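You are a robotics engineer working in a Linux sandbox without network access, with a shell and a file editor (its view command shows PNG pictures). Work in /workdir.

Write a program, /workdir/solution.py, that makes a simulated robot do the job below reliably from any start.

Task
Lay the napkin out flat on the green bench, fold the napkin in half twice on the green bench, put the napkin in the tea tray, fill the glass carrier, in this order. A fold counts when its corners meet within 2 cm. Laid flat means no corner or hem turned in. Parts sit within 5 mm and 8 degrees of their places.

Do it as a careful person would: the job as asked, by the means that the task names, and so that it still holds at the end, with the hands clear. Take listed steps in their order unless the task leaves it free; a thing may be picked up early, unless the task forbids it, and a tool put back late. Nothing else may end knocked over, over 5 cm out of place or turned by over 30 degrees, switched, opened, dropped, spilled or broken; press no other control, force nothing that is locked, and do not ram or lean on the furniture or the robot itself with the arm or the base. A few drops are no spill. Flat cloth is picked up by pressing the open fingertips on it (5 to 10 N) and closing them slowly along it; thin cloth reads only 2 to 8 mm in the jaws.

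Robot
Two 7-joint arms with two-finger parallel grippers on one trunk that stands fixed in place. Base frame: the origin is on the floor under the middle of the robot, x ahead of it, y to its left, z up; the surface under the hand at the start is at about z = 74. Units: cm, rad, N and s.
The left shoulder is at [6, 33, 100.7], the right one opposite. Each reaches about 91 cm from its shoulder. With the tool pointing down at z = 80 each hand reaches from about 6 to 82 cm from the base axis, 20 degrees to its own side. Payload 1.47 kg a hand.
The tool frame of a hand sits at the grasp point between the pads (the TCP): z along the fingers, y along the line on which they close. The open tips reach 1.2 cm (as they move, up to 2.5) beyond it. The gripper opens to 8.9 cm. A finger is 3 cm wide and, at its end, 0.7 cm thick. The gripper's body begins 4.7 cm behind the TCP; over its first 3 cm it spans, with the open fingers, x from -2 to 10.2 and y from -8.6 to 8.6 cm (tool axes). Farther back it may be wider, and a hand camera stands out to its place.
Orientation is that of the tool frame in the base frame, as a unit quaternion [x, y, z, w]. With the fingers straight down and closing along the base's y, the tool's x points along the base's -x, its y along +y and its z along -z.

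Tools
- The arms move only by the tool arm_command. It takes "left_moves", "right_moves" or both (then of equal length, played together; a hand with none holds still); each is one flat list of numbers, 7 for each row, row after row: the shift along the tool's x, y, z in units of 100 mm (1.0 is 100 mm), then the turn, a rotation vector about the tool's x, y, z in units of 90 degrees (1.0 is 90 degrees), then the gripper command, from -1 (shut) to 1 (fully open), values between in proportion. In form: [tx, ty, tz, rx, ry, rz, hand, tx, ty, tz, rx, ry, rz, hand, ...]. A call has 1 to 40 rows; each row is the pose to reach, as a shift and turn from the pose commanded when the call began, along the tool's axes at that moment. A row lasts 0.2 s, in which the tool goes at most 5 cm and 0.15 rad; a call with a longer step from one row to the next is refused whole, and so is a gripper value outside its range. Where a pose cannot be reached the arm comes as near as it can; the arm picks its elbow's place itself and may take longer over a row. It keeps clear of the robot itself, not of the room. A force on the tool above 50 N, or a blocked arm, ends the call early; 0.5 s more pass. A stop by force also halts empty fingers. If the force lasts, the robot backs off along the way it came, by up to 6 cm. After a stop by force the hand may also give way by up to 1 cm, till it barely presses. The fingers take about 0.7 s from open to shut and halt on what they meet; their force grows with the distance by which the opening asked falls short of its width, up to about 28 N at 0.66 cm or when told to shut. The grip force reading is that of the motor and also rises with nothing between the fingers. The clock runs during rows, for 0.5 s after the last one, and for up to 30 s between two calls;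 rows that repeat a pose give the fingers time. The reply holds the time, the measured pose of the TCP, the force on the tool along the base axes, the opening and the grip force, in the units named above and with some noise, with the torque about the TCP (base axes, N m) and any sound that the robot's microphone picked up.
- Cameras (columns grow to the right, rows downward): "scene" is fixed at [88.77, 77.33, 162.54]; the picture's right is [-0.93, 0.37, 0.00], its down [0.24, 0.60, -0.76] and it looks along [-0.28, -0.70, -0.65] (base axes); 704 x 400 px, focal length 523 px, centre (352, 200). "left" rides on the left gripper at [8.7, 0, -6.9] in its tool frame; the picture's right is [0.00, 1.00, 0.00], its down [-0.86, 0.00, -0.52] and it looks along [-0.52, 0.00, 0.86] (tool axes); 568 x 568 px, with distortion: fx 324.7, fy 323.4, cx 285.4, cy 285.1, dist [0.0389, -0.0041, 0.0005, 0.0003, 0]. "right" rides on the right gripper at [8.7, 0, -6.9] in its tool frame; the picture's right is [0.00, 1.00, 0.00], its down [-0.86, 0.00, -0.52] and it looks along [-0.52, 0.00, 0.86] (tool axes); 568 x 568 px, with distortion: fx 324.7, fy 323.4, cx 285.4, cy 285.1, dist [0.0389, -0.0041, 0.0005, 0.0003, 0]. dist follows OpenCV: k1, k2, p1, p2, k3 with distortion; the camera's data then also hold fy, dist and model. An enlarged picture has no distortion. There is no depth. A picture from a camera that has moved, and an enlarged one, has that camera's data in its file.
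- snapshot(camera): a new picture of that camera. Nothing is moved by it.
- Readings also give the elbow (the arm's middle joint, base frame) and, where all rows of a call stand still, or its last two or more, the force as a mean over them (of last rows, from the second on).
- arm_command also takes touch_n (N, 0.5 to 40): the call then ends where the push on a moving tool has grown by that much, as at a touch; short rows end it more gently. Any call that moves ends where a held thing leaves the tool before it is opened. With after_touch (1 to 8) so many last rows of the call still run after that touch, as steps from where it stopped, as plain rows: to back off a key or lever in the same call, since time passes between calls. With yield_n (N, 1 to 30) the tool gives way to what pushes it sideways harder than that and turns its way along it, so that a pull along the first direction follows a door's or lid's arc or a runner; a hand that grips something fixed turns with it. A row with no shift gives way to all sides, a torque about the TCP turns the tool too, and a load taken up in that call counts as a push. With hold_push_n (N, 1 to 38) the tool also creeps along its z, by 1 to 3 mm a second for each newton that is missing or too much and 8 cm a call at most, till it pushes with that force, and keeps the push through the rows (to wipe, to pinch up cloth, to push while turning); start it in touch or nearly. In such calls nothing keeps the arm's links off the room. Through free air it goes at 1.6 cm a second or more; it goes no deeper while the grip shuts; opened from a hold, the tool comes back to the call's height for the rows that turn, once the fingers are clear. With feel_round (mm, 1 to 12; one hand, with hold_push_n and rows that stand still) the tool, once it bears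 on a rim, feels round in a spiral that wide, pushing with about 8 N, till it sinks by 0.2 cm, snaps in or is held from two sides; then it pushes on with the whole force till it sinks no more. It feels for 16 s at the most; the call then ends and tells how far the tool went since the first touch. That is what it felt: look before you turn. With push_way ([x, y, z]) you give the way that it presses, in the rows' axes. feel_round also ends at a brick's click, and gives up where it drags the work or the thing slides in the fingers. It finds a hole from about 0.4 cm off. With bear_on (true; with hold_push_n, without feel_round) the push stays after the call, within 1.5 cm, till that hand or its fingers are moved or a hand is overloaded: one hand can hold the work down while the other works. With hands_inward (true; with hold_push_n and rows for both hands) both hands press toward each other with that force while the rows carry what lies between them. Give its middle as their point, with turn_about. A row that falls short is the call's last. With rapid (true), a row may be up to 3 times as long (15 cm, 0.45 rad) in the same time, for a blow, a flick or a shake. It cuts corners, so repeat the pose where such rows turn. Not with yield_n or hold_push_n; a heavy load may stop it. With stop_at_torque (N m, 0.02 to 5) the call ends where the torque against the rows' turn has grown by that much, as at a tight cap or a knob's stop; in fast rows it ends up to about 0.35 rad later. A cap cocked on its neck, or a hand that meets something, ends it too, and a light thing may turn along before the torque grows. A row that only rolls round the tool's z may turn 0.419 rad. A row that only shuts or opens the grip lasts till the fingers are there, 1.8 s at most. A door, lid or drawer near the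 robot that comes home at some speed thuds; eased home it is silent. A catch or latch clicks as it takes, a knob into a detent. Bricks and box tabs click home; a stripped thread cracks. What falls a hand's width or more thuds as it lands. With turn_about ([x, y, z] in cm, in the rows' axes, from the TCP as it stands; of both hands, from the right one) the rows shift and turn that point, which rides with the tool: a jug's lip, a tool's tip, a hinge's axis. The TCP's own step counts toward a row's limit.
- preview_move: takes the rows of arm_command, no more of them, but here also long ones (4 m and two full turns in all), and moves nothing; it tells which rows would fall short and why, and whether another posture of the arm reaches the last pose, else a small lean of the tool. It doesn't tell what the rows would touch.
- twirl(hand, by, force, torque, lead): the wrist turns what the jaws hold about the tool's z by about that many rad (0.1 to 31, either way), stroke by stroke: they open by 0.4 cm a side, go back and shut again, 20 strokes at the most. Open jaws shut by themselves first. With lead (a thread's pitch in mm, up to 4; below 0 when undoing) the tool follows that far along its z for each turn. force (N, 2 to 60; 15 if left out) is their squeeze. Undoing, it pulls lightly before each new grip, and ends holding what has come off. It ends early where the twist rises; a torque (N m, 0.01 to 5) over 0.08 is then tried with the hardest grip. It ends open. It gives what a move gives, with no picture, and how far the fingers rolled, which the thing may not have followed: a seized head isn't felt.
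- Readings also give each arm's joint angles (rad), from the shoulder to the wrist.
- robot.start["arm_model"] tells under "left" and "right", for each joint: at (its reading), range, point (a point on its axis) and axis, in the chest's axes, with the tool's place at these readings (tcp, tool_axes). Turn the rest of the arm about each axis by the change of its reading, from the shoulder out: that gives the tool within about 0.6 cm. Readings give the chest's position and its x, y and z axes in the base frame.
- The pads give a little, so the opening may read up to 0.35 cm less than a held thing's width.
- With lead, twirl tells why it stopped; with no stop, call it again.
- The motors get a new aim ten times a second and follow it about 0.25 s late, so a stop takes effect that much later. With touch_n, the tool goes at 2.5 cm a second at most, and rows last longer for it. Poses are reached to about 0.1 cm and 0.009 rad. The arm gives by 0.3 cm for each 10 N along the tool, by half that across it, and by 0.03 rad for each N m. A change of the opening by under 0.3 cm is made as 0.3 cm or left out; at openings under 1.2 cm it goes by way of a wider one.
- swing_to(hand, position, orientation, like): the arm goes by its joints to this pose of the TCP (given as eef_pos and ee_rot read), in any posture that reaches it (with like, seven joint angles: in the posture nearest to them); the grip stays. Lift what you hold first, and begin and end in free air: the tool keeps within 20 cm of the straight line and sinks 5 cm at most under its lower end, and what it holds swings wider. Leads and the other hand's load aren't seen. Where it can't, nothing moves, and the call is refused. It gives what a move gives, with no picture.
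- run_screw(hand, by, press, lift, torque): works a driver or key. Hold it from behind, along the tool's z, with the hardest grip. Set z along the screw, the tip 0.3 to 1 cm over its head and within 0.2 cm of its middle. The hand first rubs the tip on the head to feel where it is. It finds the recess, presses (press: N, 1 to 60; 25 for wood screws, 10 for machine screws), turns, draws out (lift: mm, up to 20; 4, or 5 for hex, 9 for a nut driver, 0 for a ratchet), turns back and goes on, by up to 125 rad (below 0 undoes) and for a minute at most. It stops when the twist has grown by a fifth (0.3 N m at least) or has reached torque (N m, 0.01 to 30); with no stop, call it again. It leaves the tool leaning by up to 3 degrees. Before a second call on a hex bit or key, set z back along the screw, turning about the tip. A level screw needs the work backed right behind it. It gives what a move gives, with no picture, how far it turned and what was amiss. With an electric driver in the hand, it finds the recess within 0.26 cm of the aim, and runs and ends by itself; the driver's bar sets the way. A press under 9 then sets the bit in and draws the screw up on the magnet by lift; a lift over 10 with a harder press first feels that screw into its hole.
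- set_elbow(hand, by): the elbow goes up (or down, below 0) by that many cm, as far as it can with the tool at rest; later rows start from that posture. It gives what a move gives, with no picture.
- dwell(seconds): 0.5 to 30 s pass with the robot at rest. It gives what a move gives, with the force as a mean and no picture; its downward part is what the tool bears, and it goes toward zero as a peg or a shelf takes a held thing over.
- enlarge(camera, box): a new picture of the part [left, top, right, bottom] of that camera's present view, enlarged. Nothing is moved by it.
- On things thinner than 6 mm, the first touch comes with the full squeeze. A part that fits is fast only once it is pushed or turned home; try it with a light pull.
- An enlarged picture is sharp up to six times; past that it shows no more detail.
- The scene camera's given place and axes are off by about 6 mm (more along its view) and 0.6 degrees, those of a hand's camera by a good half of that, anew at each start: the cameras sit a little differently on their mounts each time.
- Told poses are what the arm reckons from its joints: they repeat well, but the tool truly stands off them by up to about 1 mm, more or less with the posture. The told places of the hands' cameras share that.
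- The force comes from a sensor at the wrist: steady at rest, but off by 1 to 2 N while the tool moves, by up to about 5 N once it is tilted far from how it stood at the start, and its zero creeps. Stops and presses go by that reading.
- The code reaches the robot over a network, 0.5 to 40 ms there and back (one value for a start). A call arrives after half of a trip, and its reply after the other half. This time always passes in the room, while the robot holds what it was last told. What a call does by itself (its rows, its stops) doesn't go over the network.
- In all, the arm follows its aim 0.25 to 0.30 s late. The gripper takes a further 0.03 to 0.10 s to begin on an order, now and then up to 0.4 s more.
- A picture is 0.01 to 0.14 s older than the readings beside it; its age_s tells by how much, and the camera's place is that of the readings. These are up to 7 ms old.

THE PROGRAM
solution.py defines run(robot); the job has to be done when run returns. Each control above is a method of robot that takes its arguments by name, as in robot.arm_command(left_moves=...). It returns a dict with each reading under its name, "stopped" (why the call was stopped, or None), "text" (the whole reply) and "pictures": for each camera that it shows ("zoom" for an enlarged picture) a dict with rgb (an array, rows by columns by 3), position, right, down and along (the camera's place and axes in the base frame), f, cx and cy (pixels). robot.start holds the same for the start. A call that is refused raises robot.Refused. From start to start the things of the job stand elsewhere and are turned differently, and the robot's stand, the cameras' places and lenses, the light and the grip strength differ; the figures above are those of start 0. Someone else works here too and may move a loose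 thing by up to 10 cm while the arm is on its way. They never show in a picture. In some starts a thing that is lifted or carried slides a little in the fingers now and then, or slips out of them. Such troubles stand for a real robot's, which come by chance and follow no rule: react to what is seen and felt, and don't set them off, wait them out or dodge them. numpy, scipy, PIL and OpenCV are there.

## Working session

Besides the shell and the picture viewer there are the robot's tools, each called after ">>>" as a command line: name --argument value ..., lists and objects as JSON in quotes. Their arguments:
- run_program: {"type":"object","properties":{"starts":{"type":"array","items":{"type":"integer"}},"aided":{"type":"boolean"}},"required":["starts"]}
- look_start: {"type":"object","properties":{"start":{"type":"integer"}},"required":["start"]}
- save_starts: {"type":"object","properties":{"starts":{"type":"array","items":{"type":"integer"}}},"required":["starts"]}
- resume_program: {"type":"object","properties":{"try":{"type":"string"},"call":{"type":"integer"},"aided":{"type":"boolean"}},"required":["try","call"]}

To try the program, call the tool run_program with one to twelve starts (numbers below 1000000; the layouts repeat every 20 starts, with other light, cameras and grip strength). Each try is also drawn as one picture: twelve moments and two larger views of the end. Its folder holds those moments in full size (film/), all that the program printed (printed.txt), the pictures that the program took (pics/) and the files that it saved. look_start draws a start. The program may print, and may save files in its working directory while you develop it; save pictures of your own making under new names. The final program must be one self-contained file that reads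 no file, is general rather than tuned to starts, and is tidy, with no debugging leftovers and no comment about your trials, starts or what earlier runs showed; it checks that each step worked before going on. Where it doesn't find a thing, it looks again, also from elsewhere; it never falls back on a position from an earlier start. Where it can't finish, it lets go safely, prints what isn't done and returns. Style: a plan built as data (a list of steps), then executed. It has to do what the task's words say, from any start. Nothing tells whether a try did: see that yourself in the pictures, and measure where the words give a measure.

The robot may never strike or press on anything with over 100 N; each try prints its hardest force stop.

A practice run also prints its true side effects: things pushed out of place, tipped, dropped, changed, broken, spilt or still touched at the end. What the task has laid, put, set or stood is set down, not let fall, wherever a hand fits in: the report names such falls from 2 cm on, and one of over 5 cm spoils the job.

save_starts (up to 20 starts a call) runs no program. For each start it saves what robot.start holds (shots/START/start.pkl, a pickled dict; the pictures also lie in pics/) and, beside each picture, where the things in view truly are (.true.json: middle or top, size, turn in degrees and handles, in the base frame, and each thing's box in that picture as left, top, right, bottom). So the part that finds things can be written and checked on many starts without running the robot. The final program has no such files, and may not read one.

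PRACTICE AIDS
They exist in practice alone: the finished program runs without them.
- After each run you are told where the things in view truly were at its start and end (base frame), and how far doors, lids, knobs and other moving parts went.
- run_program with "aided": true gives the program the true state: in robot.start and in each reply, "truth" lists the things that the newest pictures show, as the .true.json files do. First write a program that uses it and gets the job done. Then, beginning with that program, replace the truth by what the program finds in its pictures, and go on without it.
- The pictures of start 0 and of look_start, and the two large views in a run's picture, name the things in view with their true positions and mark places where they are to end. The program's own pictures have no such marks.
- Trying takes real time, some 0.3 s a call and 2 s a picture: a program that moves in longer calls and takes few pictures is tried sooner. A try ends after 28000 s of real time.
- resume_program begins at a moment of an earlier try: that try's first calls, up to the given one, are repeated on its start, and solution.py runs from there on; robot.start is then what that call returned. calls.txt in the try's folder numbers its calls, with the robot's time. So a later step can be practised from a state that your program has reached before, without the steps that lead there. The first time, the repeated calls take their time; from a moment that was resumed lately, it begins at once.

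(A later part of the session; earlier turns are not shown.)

>>> run_program --starts '[164,165,167,168,169,170,171,172,173,175,178,179]' --aided true

```text
start 164: the program ran to its end; ended at 497 s after 238 calls; force stops 0; side effects: none; picture: runs/083_start164/film.png
truly, at the start (base frame, cm): napkin middle [47.0, -25.0, 76.1], its own corners [[48.4, -23.6, 74.1], [37.5, -30.2, 74.6], [41.4, -22.6, 75.2], [48.2, -27.6, 78.9]], 17% lying open; green bench top [64.8, -24.8, 74.0], turned -90.0 degrees; tea tray top [48.7, -57.6, 74.4], turned -96.0 degrees; glass carrier middle [56.2, 4.8, 80.7], turned -124.0 degrees; chai glass middle [30.8, -2.6, 78.0], turned -102.0 degrees; chai glass middle [33.7, 9.2, 78.0], turned -56.0 degrees; chai glass middle [40.4, 0.6, 78.0], turned -94.0 degrees; chai glass middle [42.4, 9.8, 78.0], turned -95.0 degrees; tea tray middle [48.7, -57.6, 75.1], turned -96.0 degrees
truly, at the end (base frame, cm): napkin middle [49.1, -57.2, 74.9], its own corners [[58.7, -50.0, 74.8], [57.6, -50.1, 74.5], [57.9, -50.6, 74.5], [57.8, -51.2, 75.1]], 25% lying open; green bench top [64.8, -24.8, 74.0], turned -90.0 degrees; tea tray top [48.7, -57.6, 74.4], turned -96.0 degrees; glass carrier middle [56.3, 4.7, 80.7], turned -125.0 degrees; chai glass middle [61.4, 5.6, 78.4], turned -101.0 degrees; chai glass middle [57.1, -0.5, 78.4], turned -38.0 degrees; chai glass middle [55.4, 9.9, 78.4], turned -97.0 degrees; chai glass middle [51.2, 3.8, 78.4], turned -94.0 degrees; tea tray middle [48.7, -57.6, 75.1], turned -96.0 degrees
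78 s, make room for the napkin: the hand did not get round the glass, once more
80 s, make room for the napkin: a glass is no longer where it stood, once more
130 s, make room for the napkin: done
222 s, lay the napkin out flat: done
294 s, fold the napkin in half: done
340 s, fold the napkin in half again: 2.1 cm off
369 s, put the napkin in the tray: done
403 s, stand glass 1 in the carrier: done
435 s, stand glass 2 in the carrier: done
464 s, stand glass 3 in the carrier: done
494 s, stand glass 4 in the carrier: done
Not done: fold the napkin in half again (2.1 cm off)

start 165: the program ran to its end; ended at 936 s after 491 calls; force stops 0; side effects: none; picture: runs/083_start165/film.png
truly, at the start (base frame, cm): napkin middle [47.0, -15.0, 76.1], its own corners [[48.4, -13.5, 74.1], [37.5, -20.2, 74.6], [41.4, -12.5, 75.2], [48.2, -17.6, 78.9]], 17% lying open; green bench top [64.8, -14.8, 74.0], turned -90.0 degrees; tea tray top [47.3, -49.9, 74.4], turned -89.0 degrees; glass carrier middle [54.3, 12.6, 80.7], turned -93.0 degrees; chai glass middle [34.7, 9.8, 78.0], turned -86.0 degrees; chai glass middle [34.6, 17.8, 78.0], turned -95.0 degrees; chai glass middle [42.7, 9.9, 78.0], turned -94.0 degrees; chai glass middle [42.1, 19.0, 78.0], turned -93.0 degrees; tea tray middle [47.3, -49.9, 75.1], turned -89.0 degrees
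truly, at the end (base frame, cm): napkin middle [47.2, -52.4, 74.8], its own corners [[57.1, -45.5, 74.6], [54.5, -44.9, 74.5], [55.1, -45.3, 74.6], [55.0, -44.6, 74.9]], 26% lying open; green bench top [64.8, -14.8, 74.0], turned -90.0 degrees; tea tray top [47.4, -50.2, 74.4], turned -88.0 degrees; glass carrier middle [54.3, 12.5, 80.7], turned -93.0 degrees; chai glass middle [57.9, 8.5, 78.4], turned -90.0 degrees; chai glass middle [58.2, 16.1, 78.4], turned -115.0 degrees; chai glass middle [50.5, 8.9, 78.4], turned -96.0 degrees; chai glass middle [50.9, 16.3, 78.4], turned -96.0 degrees; tea tray middle [47.4, -50.2, 75.1], turned -88.0 degrees
45 s, make room for the napkin: done
302 s, lay the napkin out flat: done
345 s, fold the napkin in half: done
378 s, fold the napkin in half again: 4.4 cm off, once more
378 s, make room for the napkin: done
605 s, lay the napkin out flat: done
680 s, fold the napkin in half: done
714 s, fold the napkin in half again: 2.3 cm off
743 s, put the napkin in the tray: 3.4 cm off
766 s, stand glass 1 in the carrier: a glass slipped from the fingers, once more
847 s, stand glass 1 in the carrier: done
876 s, stand glass 2 in the carrier: done
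905 s, stand glass 3 in the carrier: done
933 s, stand glass 4 in the carrier: done
Not done: fold the napkin in half again (2.3 cm off); put the napkin in the tray (3.4 cm off)

start 167: the program ran to its end; ended at 788 s after 343 calls; force stops 0; side effects: none; picture: runs/083_start167/film.png
truly, at the start (base frame, cm): napkin middle [42.0, -30.0, 76.1], its own corners [[43.4, -28.5, 74.1], [32.5, -35.2, 74.6], [36.4, -27.5, 75.2], [43.2, -32.6, 78.9]], 17% lying open; green bench top [59.8, -29.8, 74.0], turned -90.0 degrees; tea tray top [42.1, -59.7, 74.4], turned -106.0 degrees; glass carrier middle [49.5, 2.2, 80.7], turned -99.0 degrees; chai glass middle [27.9, -7.4, 78.0], turned -107.0 degrees; chai glass middle [27.3, 3.4, 78.0], turned -85.0 degrees; chai glass middle [36.2, -7.2, 78.0], turned -96.0 degrees; chai glass middle [35.8, 3.1, 78.0], turned -87.0 degrees; tea tray middle [42.1, -59.7, 75.1], turned -106.0 degrees
truly, at the end (base frame, cm): napkin middle [42.0, -59.4, 74.8], its own corners [[52.1, -53.2, 74.5], [51.2, -52.9, 74.5], [51.6, -54.9, 74.5], [51.9, -54.3, 74.8]], 27% lying open; green bench top [59.8, -29.8, 74.0], turned -90.0 degrees; tea tray top [42.1, -59.7, 74.4], turned -106.0 degrees; glass carrier middle [49.5, 2.2, 80.7], turned -99.0 degrees; chai glass middle [51.9, 26.8, 78.0], turned -107.0 degrees; chai glass middle [53.7, 5.3, 78.4], turned -85.0 degrees; chai glass middle [52.7, -2.1, 78.4], turned -108.0 degrees; chai glass middle [46.4, 6.5, 78.4], turned -85.0 degrees; tea tray middle [42.1, -59.7, 75.1], turned -106.0 degrees
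82 s, make room for the napkin: done
175 s, lay the napkin out flat: done
263 s, fold the napkin in half: done
304 s, fold the napkin in half again: done
334 s, put the napkin in the tray: 2.2 cm off
368 s, stand glass 1 in the carrier: done
384 s, stand glass 2 in the carrier: a glass slipped from the fingers, once more
495 s, stand glass 2 in the carrier: done
523 s, stand glass 3 in the carrier: done
523 s, stand glass 4 in the carrier: no glass was found standing on the bench, once more
597 s, stand glass 4 in the carrier: no glass was found standing on the bench, once more
687 s, stand glass 4 in the carrier: no glass was found standing on the bench, once more
Not done: put the napkin in the tray (2.2 cm off); stand glass 4 in the carrier (no glass was found standing on the bench)

start 168: the program ran to its end; ended at 1093 s after 567 calls; force stops 0; side effects: none; picture: runs/083_start168/film.png
truly, at the start (base frame, cm): napkin middle [42.0, -20.0, 76.1], its own corners [[43.4, -18.5, 74.1], [32.5, -25.2, 74.6], [36.4, -17.5, 75.2], [43.2, -22.6, 78.9]], 17% lying open; green bench top [59.8, -19.8, 74.0], turned -90.0 degrees; tea tray top [40.8, -49.7, 74.4], turned -88.0 degrees; glass carrier middle [51.5, 6.3, 80.7], turned -108.0 degrees; chai glass middle [26.7, 2.4, 78.0], turned -63.0 degrees; chai glass middle [26.6, 14.2, 78.0], turned -68.0 degrees; chai glass middle [36.2, 1.6, 78.0], turned -100.0 degrees; chai glass middle [37.9, 13.0, 78.0], turned -68.0 degrees; tea tray middle [40.8, -49.7, 75.1], turned -88.0 degrees
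truly, at the end (base frame, cm): napkin middle [41.2, -51.6, 75.1], its own corners [[50.5, -44.7, 75.3], [48.3, -47.5, 74.7], [48.4, -44.5, 74.6], [47.4, -42.6, 75.2]], 24% lying open; green bench top [59.8, -19.8, 74.0], turned -90.0 degrees; tea tray top [40.8, -49.7, 74.4], turned -88.0 degrees; glass carrier middle [52.4, 9.3, 80.7], turned -109.0 degrees; chai glass middle [50.1, 13.9, 78.4], turned -62.0 degrees; chai glass middle [57.2, 11.5, 78.4], turned -68.0 degrees; chai glass middle [47.7, 6.8, 78.4], turned -135.0 degrees; chai glass middle [54.7, 4.5, 78.4], turned -67.0 degrees; tea tray middle [40.8, -49.7, 75.1], turned -88.0 degrees
110 s, make room for the napkin: done
204 s, lay the napkin out flat: done
245 s, fold the napkin in half: done
285 s, fold the napkin in half again: 2.0 cm off
313 s, put the napkin in the tray: the napkin hangs over the tray's rim, once more
313 s, make room for the napkin: done
864 s, lay the napkin out flat: 1.5 cm off
907 s, fold the napkin in half: done
942 s, fold the napkin in half again: 2.6 cm off
970 s, put the napkin in the tray: 4.7 cm off
1004 s, stand glass 1 in the carrier: done
1033 s, stand glass 2 in the carrier: done
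1061 s, stand glass 3 in the carrier: done
1090 s, stand glass 4 in the carrier: done
Not done: lay the napkin out flat (1.5 cm off); fold the napkin in half again (2.6 cm off); put the napkin in the tray (4.7 cm off)

start 169: the program ran to its end; ended at 487 s after 234 calls; force stops 0; side effects: none; picture: runs/083_start169/film.png
truly, at the start (base frame, cm): napkin middle [42.0, -25.0, 76.1], its own corners [[43.4, -23.5, 74.1], [32.5, -30.2, 74.6], [36.4, -22.5, 75.2], [43.2, -27.6, 78.9]], 17% lying open; green bench top [59.8, -24.8, 74.0], turned -90.0 degrees; tea tray top [42.1, -54.4, 74.4], turned -89.0 degrees; glass carrier middle [51.4, 2.5, 80.7], turned -54.0 degrees; chai glass middle [25.8, -1.6, 78.0], turned -100.0 degrees; chai glass middle [29.4, 10.1, 78.0], turned -112.0 degrees; chai glass middle [36.7, 0.2, 78.0], turned -89.0 degrees; chai glass middle [37.6, 7.6, 78.0], turned -95.0 degrees; tea tray middle [42.1, -54.4, 75.1], turned -89.0 degrees
truly, at the end (base frame, cm): napkin middle [42.7, -55.2, 74.8], its own corners [[51.8, -47.4, 74.7], [50.3, -47.2, 74.5], [50.8, -48.4, 74.5], [50.9, -46.9, 74.7]], 26% lying open; green bench top [59.8, -24.8, 74.0], turned -90.0 degrees; tea tray top [42.1, -54.4, 74.4], turned -89.0 degrees; glass carrier middle [51.5, 4.8, 80.7], turned -54.0 degrees; chai glass middle [46.3, 5.6, 78.4], turned -101.0 degrees; chai glass middle [56.6, 4.2, 78.4], turned -110.0 degrees; chai glass middle [50.5, -0.5, 78.4], turned -90.0 degrees; chai glass middle [52.5, 10.0, 78.4], turned -94.0 degrees; tea tray middle [42.1, -54.4, 75.1], turned -89.0 degrees
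133 s, make room for the napkin: done
252 s, lay the napkin out flat: done
289 s, fold the napkin in half: done
329 s, fold the napkin in half again: done
362 s, put the napkin in the tray: done
394 s, stand glass 1 in the carrier: done
424 s, stand glass 2 in the carrier: done
455 s, stand glass 3 in the carrier: done
484 s, stand glass 4 in the carrier: done
The job is done.

start 170: the program ran to its end; ended at 873 s after 471 calls; force stops 0; side effects: none; picture: runs/083_start170/film.png
truly, at the start (base frame, cm): napkin middle [47.0, -15.0, 76.1], its own corners [[48.4, -13.5, 74.1], [37.5, -20.2, 74.6], [41.4, -12.5, 75.2], [48.2, -17.6, 78.9]], 17% lying open; green bench top [64.8, -14.8, 74.0], turned -90.0 degrees; tea tray top [50.5, -46.9, 74.4], turned -77.0 degrees; glass carrier middle [57.4, 11.7, 80.7], turned -63.0 degrees; chai glass middle [32.4, 8.5, 78.0], turned -103.0 degrees; chai glass middle [32.0, 17.7, 78.0], turned -55.0 degrees; chai glass middle [41.9, 7.4, 78.0], turned -113.0 degrees; chai glass middle [43.4, 19.7, 78.0], turned -91.0 degrees; tea tray middle [50.5, -46.9, 75.1], turned -77.0 degrees
truly, at the end (base frame, cm): napkin middle [53.7, -16.7, 74.2], its own corners [[34.1, -2.5, 74.1], [66.0, 2.7, 74.1], [72.5, -29.1, 74.1], [40.5, -34.8, 74.4]], 93% lying open; green bench top [64.8, -14.8, 74.0], turned -90.0 degrees; tea tray top [50.5, -46.9, 74.4], turned -77.0 degrees; glass carrier middle [57.7, 14.2, 80.7], turned -63.0 degrees; chai glass middle [46.5, 38.6, 78.0], turned -103.0 degrees; chai glass middle [32.0, 17.7, 78.0], turned -55.0 degrees; chai glass middle [52.6, 27.4, 78.0], turned -115.0 degrees; chai glass middle [43.4, 19.7, 78.0], turned -91.0 degrees; tea tray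 middle [50.5, -46.9, 75.1], turned -77.0 degrees
123 s, make room for the napkin: done
329 s, lay the napkin out flat: done
366 s, fold the napkin in half: the napkin does not lie smooth, once more
366 s, make room for the napkin: done
389 s, lay the napkin out flat: done
430 s, fold the napkin in half: done
465 s, fold the napkin in half again: 4.0 cm off, once more
465 s, make room for the napkin: done
619 s, lay the napkin out flat: done
659 s, fold the napkin in half: done
695 s, fold the napkin in half again: 2.7 cm off
723 s, put the napkin in the tray: the napkin hangs over the tray's rim, once more
723 s, make room for the napkin: done
Not done: lay the napkin out flat (the napkin did not come to lie flat); fold the napkin in half; fold the napkin in half again; put the napkin in the tray; stand glass 1 in the carrier; stand glass 2 in the carrier; stand glass 3 in the carrier; stand glass 4 in the carrier

start 171: the program ran to its end; ended at 754 s after 384 calls; force stops 0; side effects: none; picture: runs/083_start171/film.png
truly, at the start (base frame, cm): napkin middle [52.0, -20.0, 76.1], its own corners [[53.4, -18.5, 74.1], [42.5, -25.2, 74.6], [46.4, -17.5, 75.2], [53.2, -22.6, 78.9]], 17% lying open; green bench top [69.8, -19.8, 74.0], turned -90.0 degrees; tea tray top [52.5, -49.2, 74.4], turned -72.0 degrees; glass carrier middle [61.0, 7.8, 80.7], turned -94.0 degrees; chai glass middle [36.4, 4.3, 78.0], turned -89.0 degrees; chai glass middle [39.2, 13.4, 78.0], turned -114.0 degrees; chai glass middle [48.0, 4.0, 78.0], turned -78.0 degrees; chai glass middle [49.0, 12.0, 78.0], turned -85.0 degrees; tea tray middle [52.5, -49.2, 75.1], turned -72.0 degrees
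truly, at the end (base frame, cm): napkin middle [53.2, -49.2, 74.8], its own corners [[59.2, -38.5, 75.0], [58.9, -40.3, 76.2], [60.9, -40.1, 74.7], [57.0, -39.6, 74.5]], 28% lying open; green bench top [69.8, -19.8, 74.0], turned -90.0 degrees; tea tray top [52.5, -49.2, 74.4], turned -72.0 degrees; glass carrier middle [61.1, 10.9, 80.7], turned -94.0 degrees; chai glass middle [57.0, 7.7, 78.4], turned -133.0 degrees; chai glass middle [65.0, 14.5, 78.4], turned -112.0 degrees; chai glass middle [64.5, 7.0, 78.4], turned -80.0 degrees; chai glass middle [57.5, 14.8, 78.4], turned -81.0 degrees; tea tray middle [52.5, -49.2, 75.1], turned -72.0 degrees
109 s, make room for the napkin: done
474 s, lay the napkin out flat: done
507 s, fold the napkin in half: done
540 s, fold the napkin in half again: 2.3 cm off
568 s, put the napkin in the tray: 2.7 cm off
598 s, stand glass 1 in the carrier: done
628 s, stand glass 2 in the carrier: done
658 s, stand glass 3 in the carrier: done
674 s, stand glass 4 in the carrier: the glass was not gripped, once more
676 s, stand glass 4 in the carrier: a glass is no longer where it stood, once more
752 s, stand glass 4 in the carrier: done
Not done: fold the napkin in half again (2.3 cm off); put the napkin in the tray (2.7 cm off)

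start 172: the program ran to its end; ended at 1024 s after 523 calls; force stops 0; side effects: none; picture: runs/083_start172/film.png
truly, at the start (base frame, cm): napkin middle [52.0, -15.0, 76.1], its own corners [[53.4, -13.5, 74.1], [42.5, -20.2, 74.6], [46.4, -12.5, 75.2], [53.2, -17.6, 78.9]], 17% lying open; green bench top [69.8, -14.8, 74.0], turned -90.0 degrees; tea tray top [55.2, -47.4, 74.4], turned -76.0 degrees; glass carrier middle [60.9, 11.6, 80.7], turned -62.0 degrees; chai glass middle [39.7, 8.3, 78.0], turned -87.0 degrees; chai glass middle [36.4, 20.5, 78.0], turned -66.0 degrees; chai glass middle [47.0, 9.2, 78.0], turned -87.0 degrees; chai glass middle [47.0, 20.0, 78.0], turned -84.0 degrees
truly, at the end (base frame, cm): napkin middle [55.0, -48.7, 75.4], its own corners [[63.8, -42.3, 74.6], [60.4, -40.2, 74.5], [60.8, -40.0, 75.1], [61.8, -42.0, 75.7]], 21% lying open; green bench top [69.8, -14.8, 74.0], turned -90.0 degrees; tea tray top [54.6, -49.3, 74.4], turned -79.0 degrees; glass carrier middle [61.0, 14.0, 80.7], turned -61.0 degrees; chai glass middle [55.9, 15.5, 78.4], turned -86.0 degrees; chai glass middle [66.1, 12.6, 78.4], turned -68.0 degrees; chai glass middle [62.2, 19.0, 78.4], turned -90.0 degrees; chai glass middle [59.4, 9.0, 78.4], turned -84.0 degrees; tea tray middle [54.6, -49.3, 75.1], turned -79.0 degrees
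118 s, make room for the napkin: done
256 s, lay the napkin out flat: done
298 s, fold the napkin in half: done
335 s, fold the napkin in half again: 2.1 cm off
364 s, put the napkin in the tray: 6.5 cm off, once more
364 s, make room for the napkin: done
700 s, lay the napkin out flat: done
737 s, fold the napkin in half: done
805 s, fold the napkin in half again: 3.8 cm off
836 s, put the napkin in the tray: 3.5 cm off
870 s, stand glass 1 in the carrier: done
904 s, stand glass 2 in the carrier: done
933 s, stand glass 3 in the carrier: done
949 s, stand glass 4 in the carrier: the glass was not gripped, once more
950 s, stand glass 4 in the carrier: a glass is no longer where it stood, once more
1021 s, stand glass 4 in the carrier: done
Not done: fold the napkin in half again (3.8 cm off); put the napkin in the tray (3.5 cm off)

start 173: the program ran to its end; ended at 1174 s after 616 calls; force stops 0; side effects: none; picture: runs/083_start173/film.png
truly, at the start (base frame, cm): napkin middle [42.0, -15.0, 76.1], its own corners [[43.4, -13.5, 74.1], [32.5, -20.2, 74.6], [36.4, -12.5, 75.2], [43.2, -17.6, 78.9]], 17% lying open; green bench top [59.8, -14.8, 74.0], turned -90.0 degrees; tea tray top [43.1, -46.6, 74.4], turned -99.0 degrees; glass carrier middle [52.6, 16.4, 80.7], turned -96.0 degrees; chai glass middle [28.5, 8.1, 78.0], turned -87.0 degrees; chai glass middle [29.8, 20.0, 78.0], turned -80.0 degrees; chai glass middle [38.3, 7.4, 78.0], turned -81.0 degrees; chai glass middle [38.8, 18.1, 78.0], turned -85.0 degrees; tea tray middle [43.1, -46.6, 75.1], turned -99.0 degrees
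truly, at the end (base frame, cm): napkin middle [42.8, -48.5, 75.2], its own corners [[53.6, -46.4, 75.1], [48.5, -44.2, 74.7], [51.2, -42.0, 74.5], [50.0, -39.4, 74.7]], 25% lying open; green bench top [59.8, -14.8, 74.0], turned -90.0 degrees; tea tray top [43.1, -46.6, 74.4], turned -99.0 degrees; glass carrier middle [52.6, 16.5, 80.7], turned -95.0 degrees; chai glass middle [49.4, 20.4, 78.4], turned -86.0 degrees; chai glass middle [56.7, 19.9, 78.4], turned -88.0 degrees; chai glass middle [48.6, 13.0, 78.4], turned -80.0 degrees; chai glass middle [55.9, 12.6, 78.4], turned -82.0 degrees; tea tray middle [43.1, -46.6, 75.1], turned -99.0 degrees
119 s, make room for the napkin: done
209 s, lay the napkin out flat: done
277 s, fold the napkin in half: the napkin does not lie smooth, once more
277 s, make room for the napkin: done
304 s, lay the napkin out flat: done
336 s, fold the napkin in half: the napkin does not lie smooth, once more
336 s, make room for the napkin: done
360 s, lay the napkin out flat: done
402 s, fold the napkin in half: done
439 s, fold the napkin in half again: 4.7 cm off, once more
439 s, make room for the napkin: done
701 s, lay the napkin out flat: 3.3 cm off
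760 s, fold the napkin in half: the napkin does not lie smooth, once more
760 s, make room for the napkin: done
850 s, lay the napkin out flat: 3.1 cm off
916 s, fold the napkin in half: done
950 s, fold the napkin in half again: 5.1 cm off
978 s, put the napkin in the tray: 7.0 cm off
1012 s, stand glass 1 in the carrier: done
1040 s, stand glass 2 in the carrier: done
1053 s, stand glass 3 in the carrier: the hand did not get round the glass, once more
1055 s, stand glass 3 in the carrier: a glass is no longer where it stood, once more
1142 s, stand glass 3 in the carrier: done
1172 s, stand glass 4 in the carrier: done
Not done: lay the napkin out flat (3.1 cm off); fold the napkin in half again (5.1 cm off); put the napkin in the tray (7.0 cm off)

start 175: the program ran to its end; ended at 923 s after 473 calls; force stops 0; side effects: none; picture: runs/083_start175/film.png
truly, at the start (base frame, cm): napkin middle [47.0, -15.0, 76.1], its own corners [[48.4, -13.5, 74.1], [37.5, -20.2, 74.6], [41.4, -12.5, 75.2], [48.2, -17.6, 78.9]], 17% lying open; green bench top [64.8, -14.8, 74.0], turned -90.0 degrees; tea tray top [45.1, -46.8, 74.4], turned -100.0 degrees; glass carrier middle [55.8, 14.2, 80.7], turned -119.0 degrees; chai glass middle [31.6, 7.4, 78.0], turned -93.0 degrees; chai glass middle [30.9, 20.2, 78.0], turned -88.0 degrees; chai glass middle [41.6, 9.6, 78.0], turned -94.0 degrees; chai glass middle [40.4, 18.2, 78.0], turned -89.0 degrees; tea tray middle [45.1, -46.8, 75.1], turned -100.0 degrees
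truly, at the end (base frame, cm): napkin middle [45.8, -46.4, 75.2], its own corners [[56.0, -46.2, 74.6], [51.9, -36.3, 74.5], [56.8, -40.7, 74.5], [55.7, -44.7, 74.6]], 29% lying open; green bench top [64.8, -14.8, 74.0], turned -90.0 degrees; tea tray top [45.1, -46.8, 74.4], turned -100.0 degrees; glass carrier middle [55.8, 14.2, 80.7], turned -119.0 degrees; chai glass middle [54.5, 19.1, 78.4], turned -91.0 degrees; chai glass middle [60.8, 15.6, 78.4], turned -90.0 degrees; chai glass middle [50.8, 12.7, 78.4], turned -96.0 degrees; chai glass middle [57.3, 9.2, 78.4], turned -90.0 degrees; tea tray middle [45.1, -46.8, 75.1], turned -100.0 degrees
92 s, make room for the napkin: done
183 s, lay the napkin out flat: done
251 s, fold the napkin in half: done, once more
251 s, make room for the napkin: done
320 s, lay the napkin out flat: done
386 s, fold the napkin in half: done
425 s, fold the napkin in half again: 3.5 cm off, once more
425 s, make room for the napkin: done
656 s, lay the napkin out flat: 2.3 cm off
736 s, fold the napkin in half: 2.9 cm off
769 s, fold the napkin in half again: 5.2 cm off
796 s, put the napkin in the tray: 7.6 cm off
829 s, stand glass 1 in the carrier: done
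860 s, stand glass 2 in the carrier: done
890 s, stand glass 3 in the carrier: done
920 s, stand glass 4 in the carrier: done
Not done: lay the napkin out flat (2.3 cm off); fold the napkin in half (2.9 cm off); fold the napkin in half again (5.2 cm off); put the napkin in the tray (7.6 cm off)

start 178: the program ran to its end; ended at 699 s after 361 calls; force stops 0; side effects: none; picture: runs/083_start178/film.png
truly, at the start (base frame, cm): napkin middle [52.0, -15.0, 76.1], its own corners [[53.4, -13.5, 74.1], [42.5, -20.2, 74.6], [46.4, -12.5, 75.2], [53.2, -17.6, 78.9]], 17% lying open; green bench top [69.8, -14.8, 74.0], turned -90.0 degrees; tea tray top [52.8, -47.9, 74.4], turned -101.0 degrees; glass carrier middle [62.5, 12.2, 80.7], turned -101.0 degrees; chai glass middle [38.7, 6.3, 78.0], turned -82.0 degrees; chai glass middle [39.3, 18.6, 78.0], turned -105.0 degrees; chai glass middle [46.6, 8.8, 78.0], turned -81.0 degrees; chai glass middle [50.1, 19.2, 78.0], turned -84.0 degrees; tea tray middle [52.8, -47.9, 75.1], turned -101.0 degrees
truly, at the end (base frame, cm): napkin middle [53.1, -47.1, 75.2], its own corners [[63.3, -40.9, 75.2], [63.3, -42.9, 75.2], [61.9, -41.6, 74.5], [59.2, -39.4, 74.5]], 24% lying open; green bench top [69.8, -14.8, 74.0], turned -90.0 degrees; tea tray top [52.8, -47.9, 74.4], turned -101.0 degrees; glass carrier middle [62.5, 12.2, 80.7], turned -100.0 degrees; chai glass middle [65.5, 7.9, 78.4], turned -85.0 degrees; chai glass middle [66.7, 15.2, 78.4], turned -104.0 degrees; chai glass middle [58.3, 9.3, 78.4], turned -84.0 degrees; chai glass middle [59.4, 16.4, 78.4], turned -85.0 degrees; tea tray middle [52.8, -47.9, 75.1], turned -101.0 degrees
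102 s, make room for the napkin: done
177 s, lay the napkin out flat: done
223 s, fold the napkin in half: done
287 s, fold the napkin in half again: 4.5 cm off, once more
287 s, make room for the napkin: done
474 s, lay the napkin out flat: done
511 s, fold the napkin in half: done
545 s, fold the napkin in half again: 3.8 cm off
575 s, put the napkin in the tray: 32.5 cm off
608 s, stand glass 1 in the carrier: done
638 s, stand glass 2 in the carrier: done
666 s, stand glass 3 in the carrier: done
695 s, stand glass 4 in the carrier: done
Not done: fold the napkin in half again (3.8 cm off); put the napkin in the tray (32.5 cm off)

start 179: the program ran to its end; ended at 968 s after 507 calls; force stops 0; side effects: none; picture: runs/083_start179/film.png
truly, at the start (base frame, cm): napkin middle [47.0, -30.0, 76.1], its own corners [[48.4, -28.5, 74.1], [37.5, -35.2, 74.6], [41.4, -27.5, 75.2], [48.2, -32.6, 78.9]], 17% lying open; green bench top [64.8, -29.8, 74.0], turned -90.0 degrees; tea tray top [47.9, -64.7, 74.4], turned -86.0 degrees; glass carrier middle [54.7, -3.3, 80.7], turned -78.0 degrees; chai glass middle [31.9, -6.6, 78.0], turned -82.0 degrees; chai glass middle [31.7, 4.1, 78.0], turned -64.0 degrees; chai glass middle [41.0, -8.6, 78.0], turned -113.0 degrees; chai glass middle [40.1, 0.1, 78.0], turned -88.0 degrees; tea tray middle [47.9, -64.7, 75.1], turned -86.0 degrees
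truly, at the end (base frame, cm): napkin middle [41.4, -31.3, 74.4], its own corners [[51.1, -15.5, 74.1], [45.8, -41.5, 74.3], [47.9, -46.9, 74.1], [50.8, -18.1, 74.1]], 47% lying open; green bench top [64.8, -29.8, 74.0], turned -90.0 degrees; tea tray top [47.9, -64.7, 74.4], turned -86.0 degrees; glass carrier middle [54.7, -3.3, 80.7], turned -78.0 degrees; chai glass middle [52.0, 11.4, 78.0], turned -83.0 degrees; chai glass middle [31.7, 4.1, 78.0], turned -64.0 degrees; chai glass middle [40.9, 11.3, 78.0], turned -113.0 degrees; chai glass middle [40.1, 0.1, 78.0], turned -88.0 degrees; tea tray middle [47.9, -64.7, 75.1], turned -86.0 degrees
85 s, make room for the napkin: done
568 s, lay the napkin out flat: done
641 s, fold the napkin in half: done
683 s, fold the napkin in half again: 2.7 cm off
713 s, put the napkin in the tray: the napkin hangs over the tray's rim, once more
713 s, make room for the napkin: done
863 s, lay the napkin out flat: 3.0 cm off
907 s, fold the napkin in half: 2.2 cm off
Not done: lay the napkin out flat (3.0 cm off); fold the napkin in half (2.2 cm off); fold the napkin in half again (the fingers got no even hold on the folded napkin); put the napkin in the tray; stand glass 1 in the carrier; stand glass 2 in the carrier; stand glass 3 in the carrier; stand glass 4 in the carrier
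```

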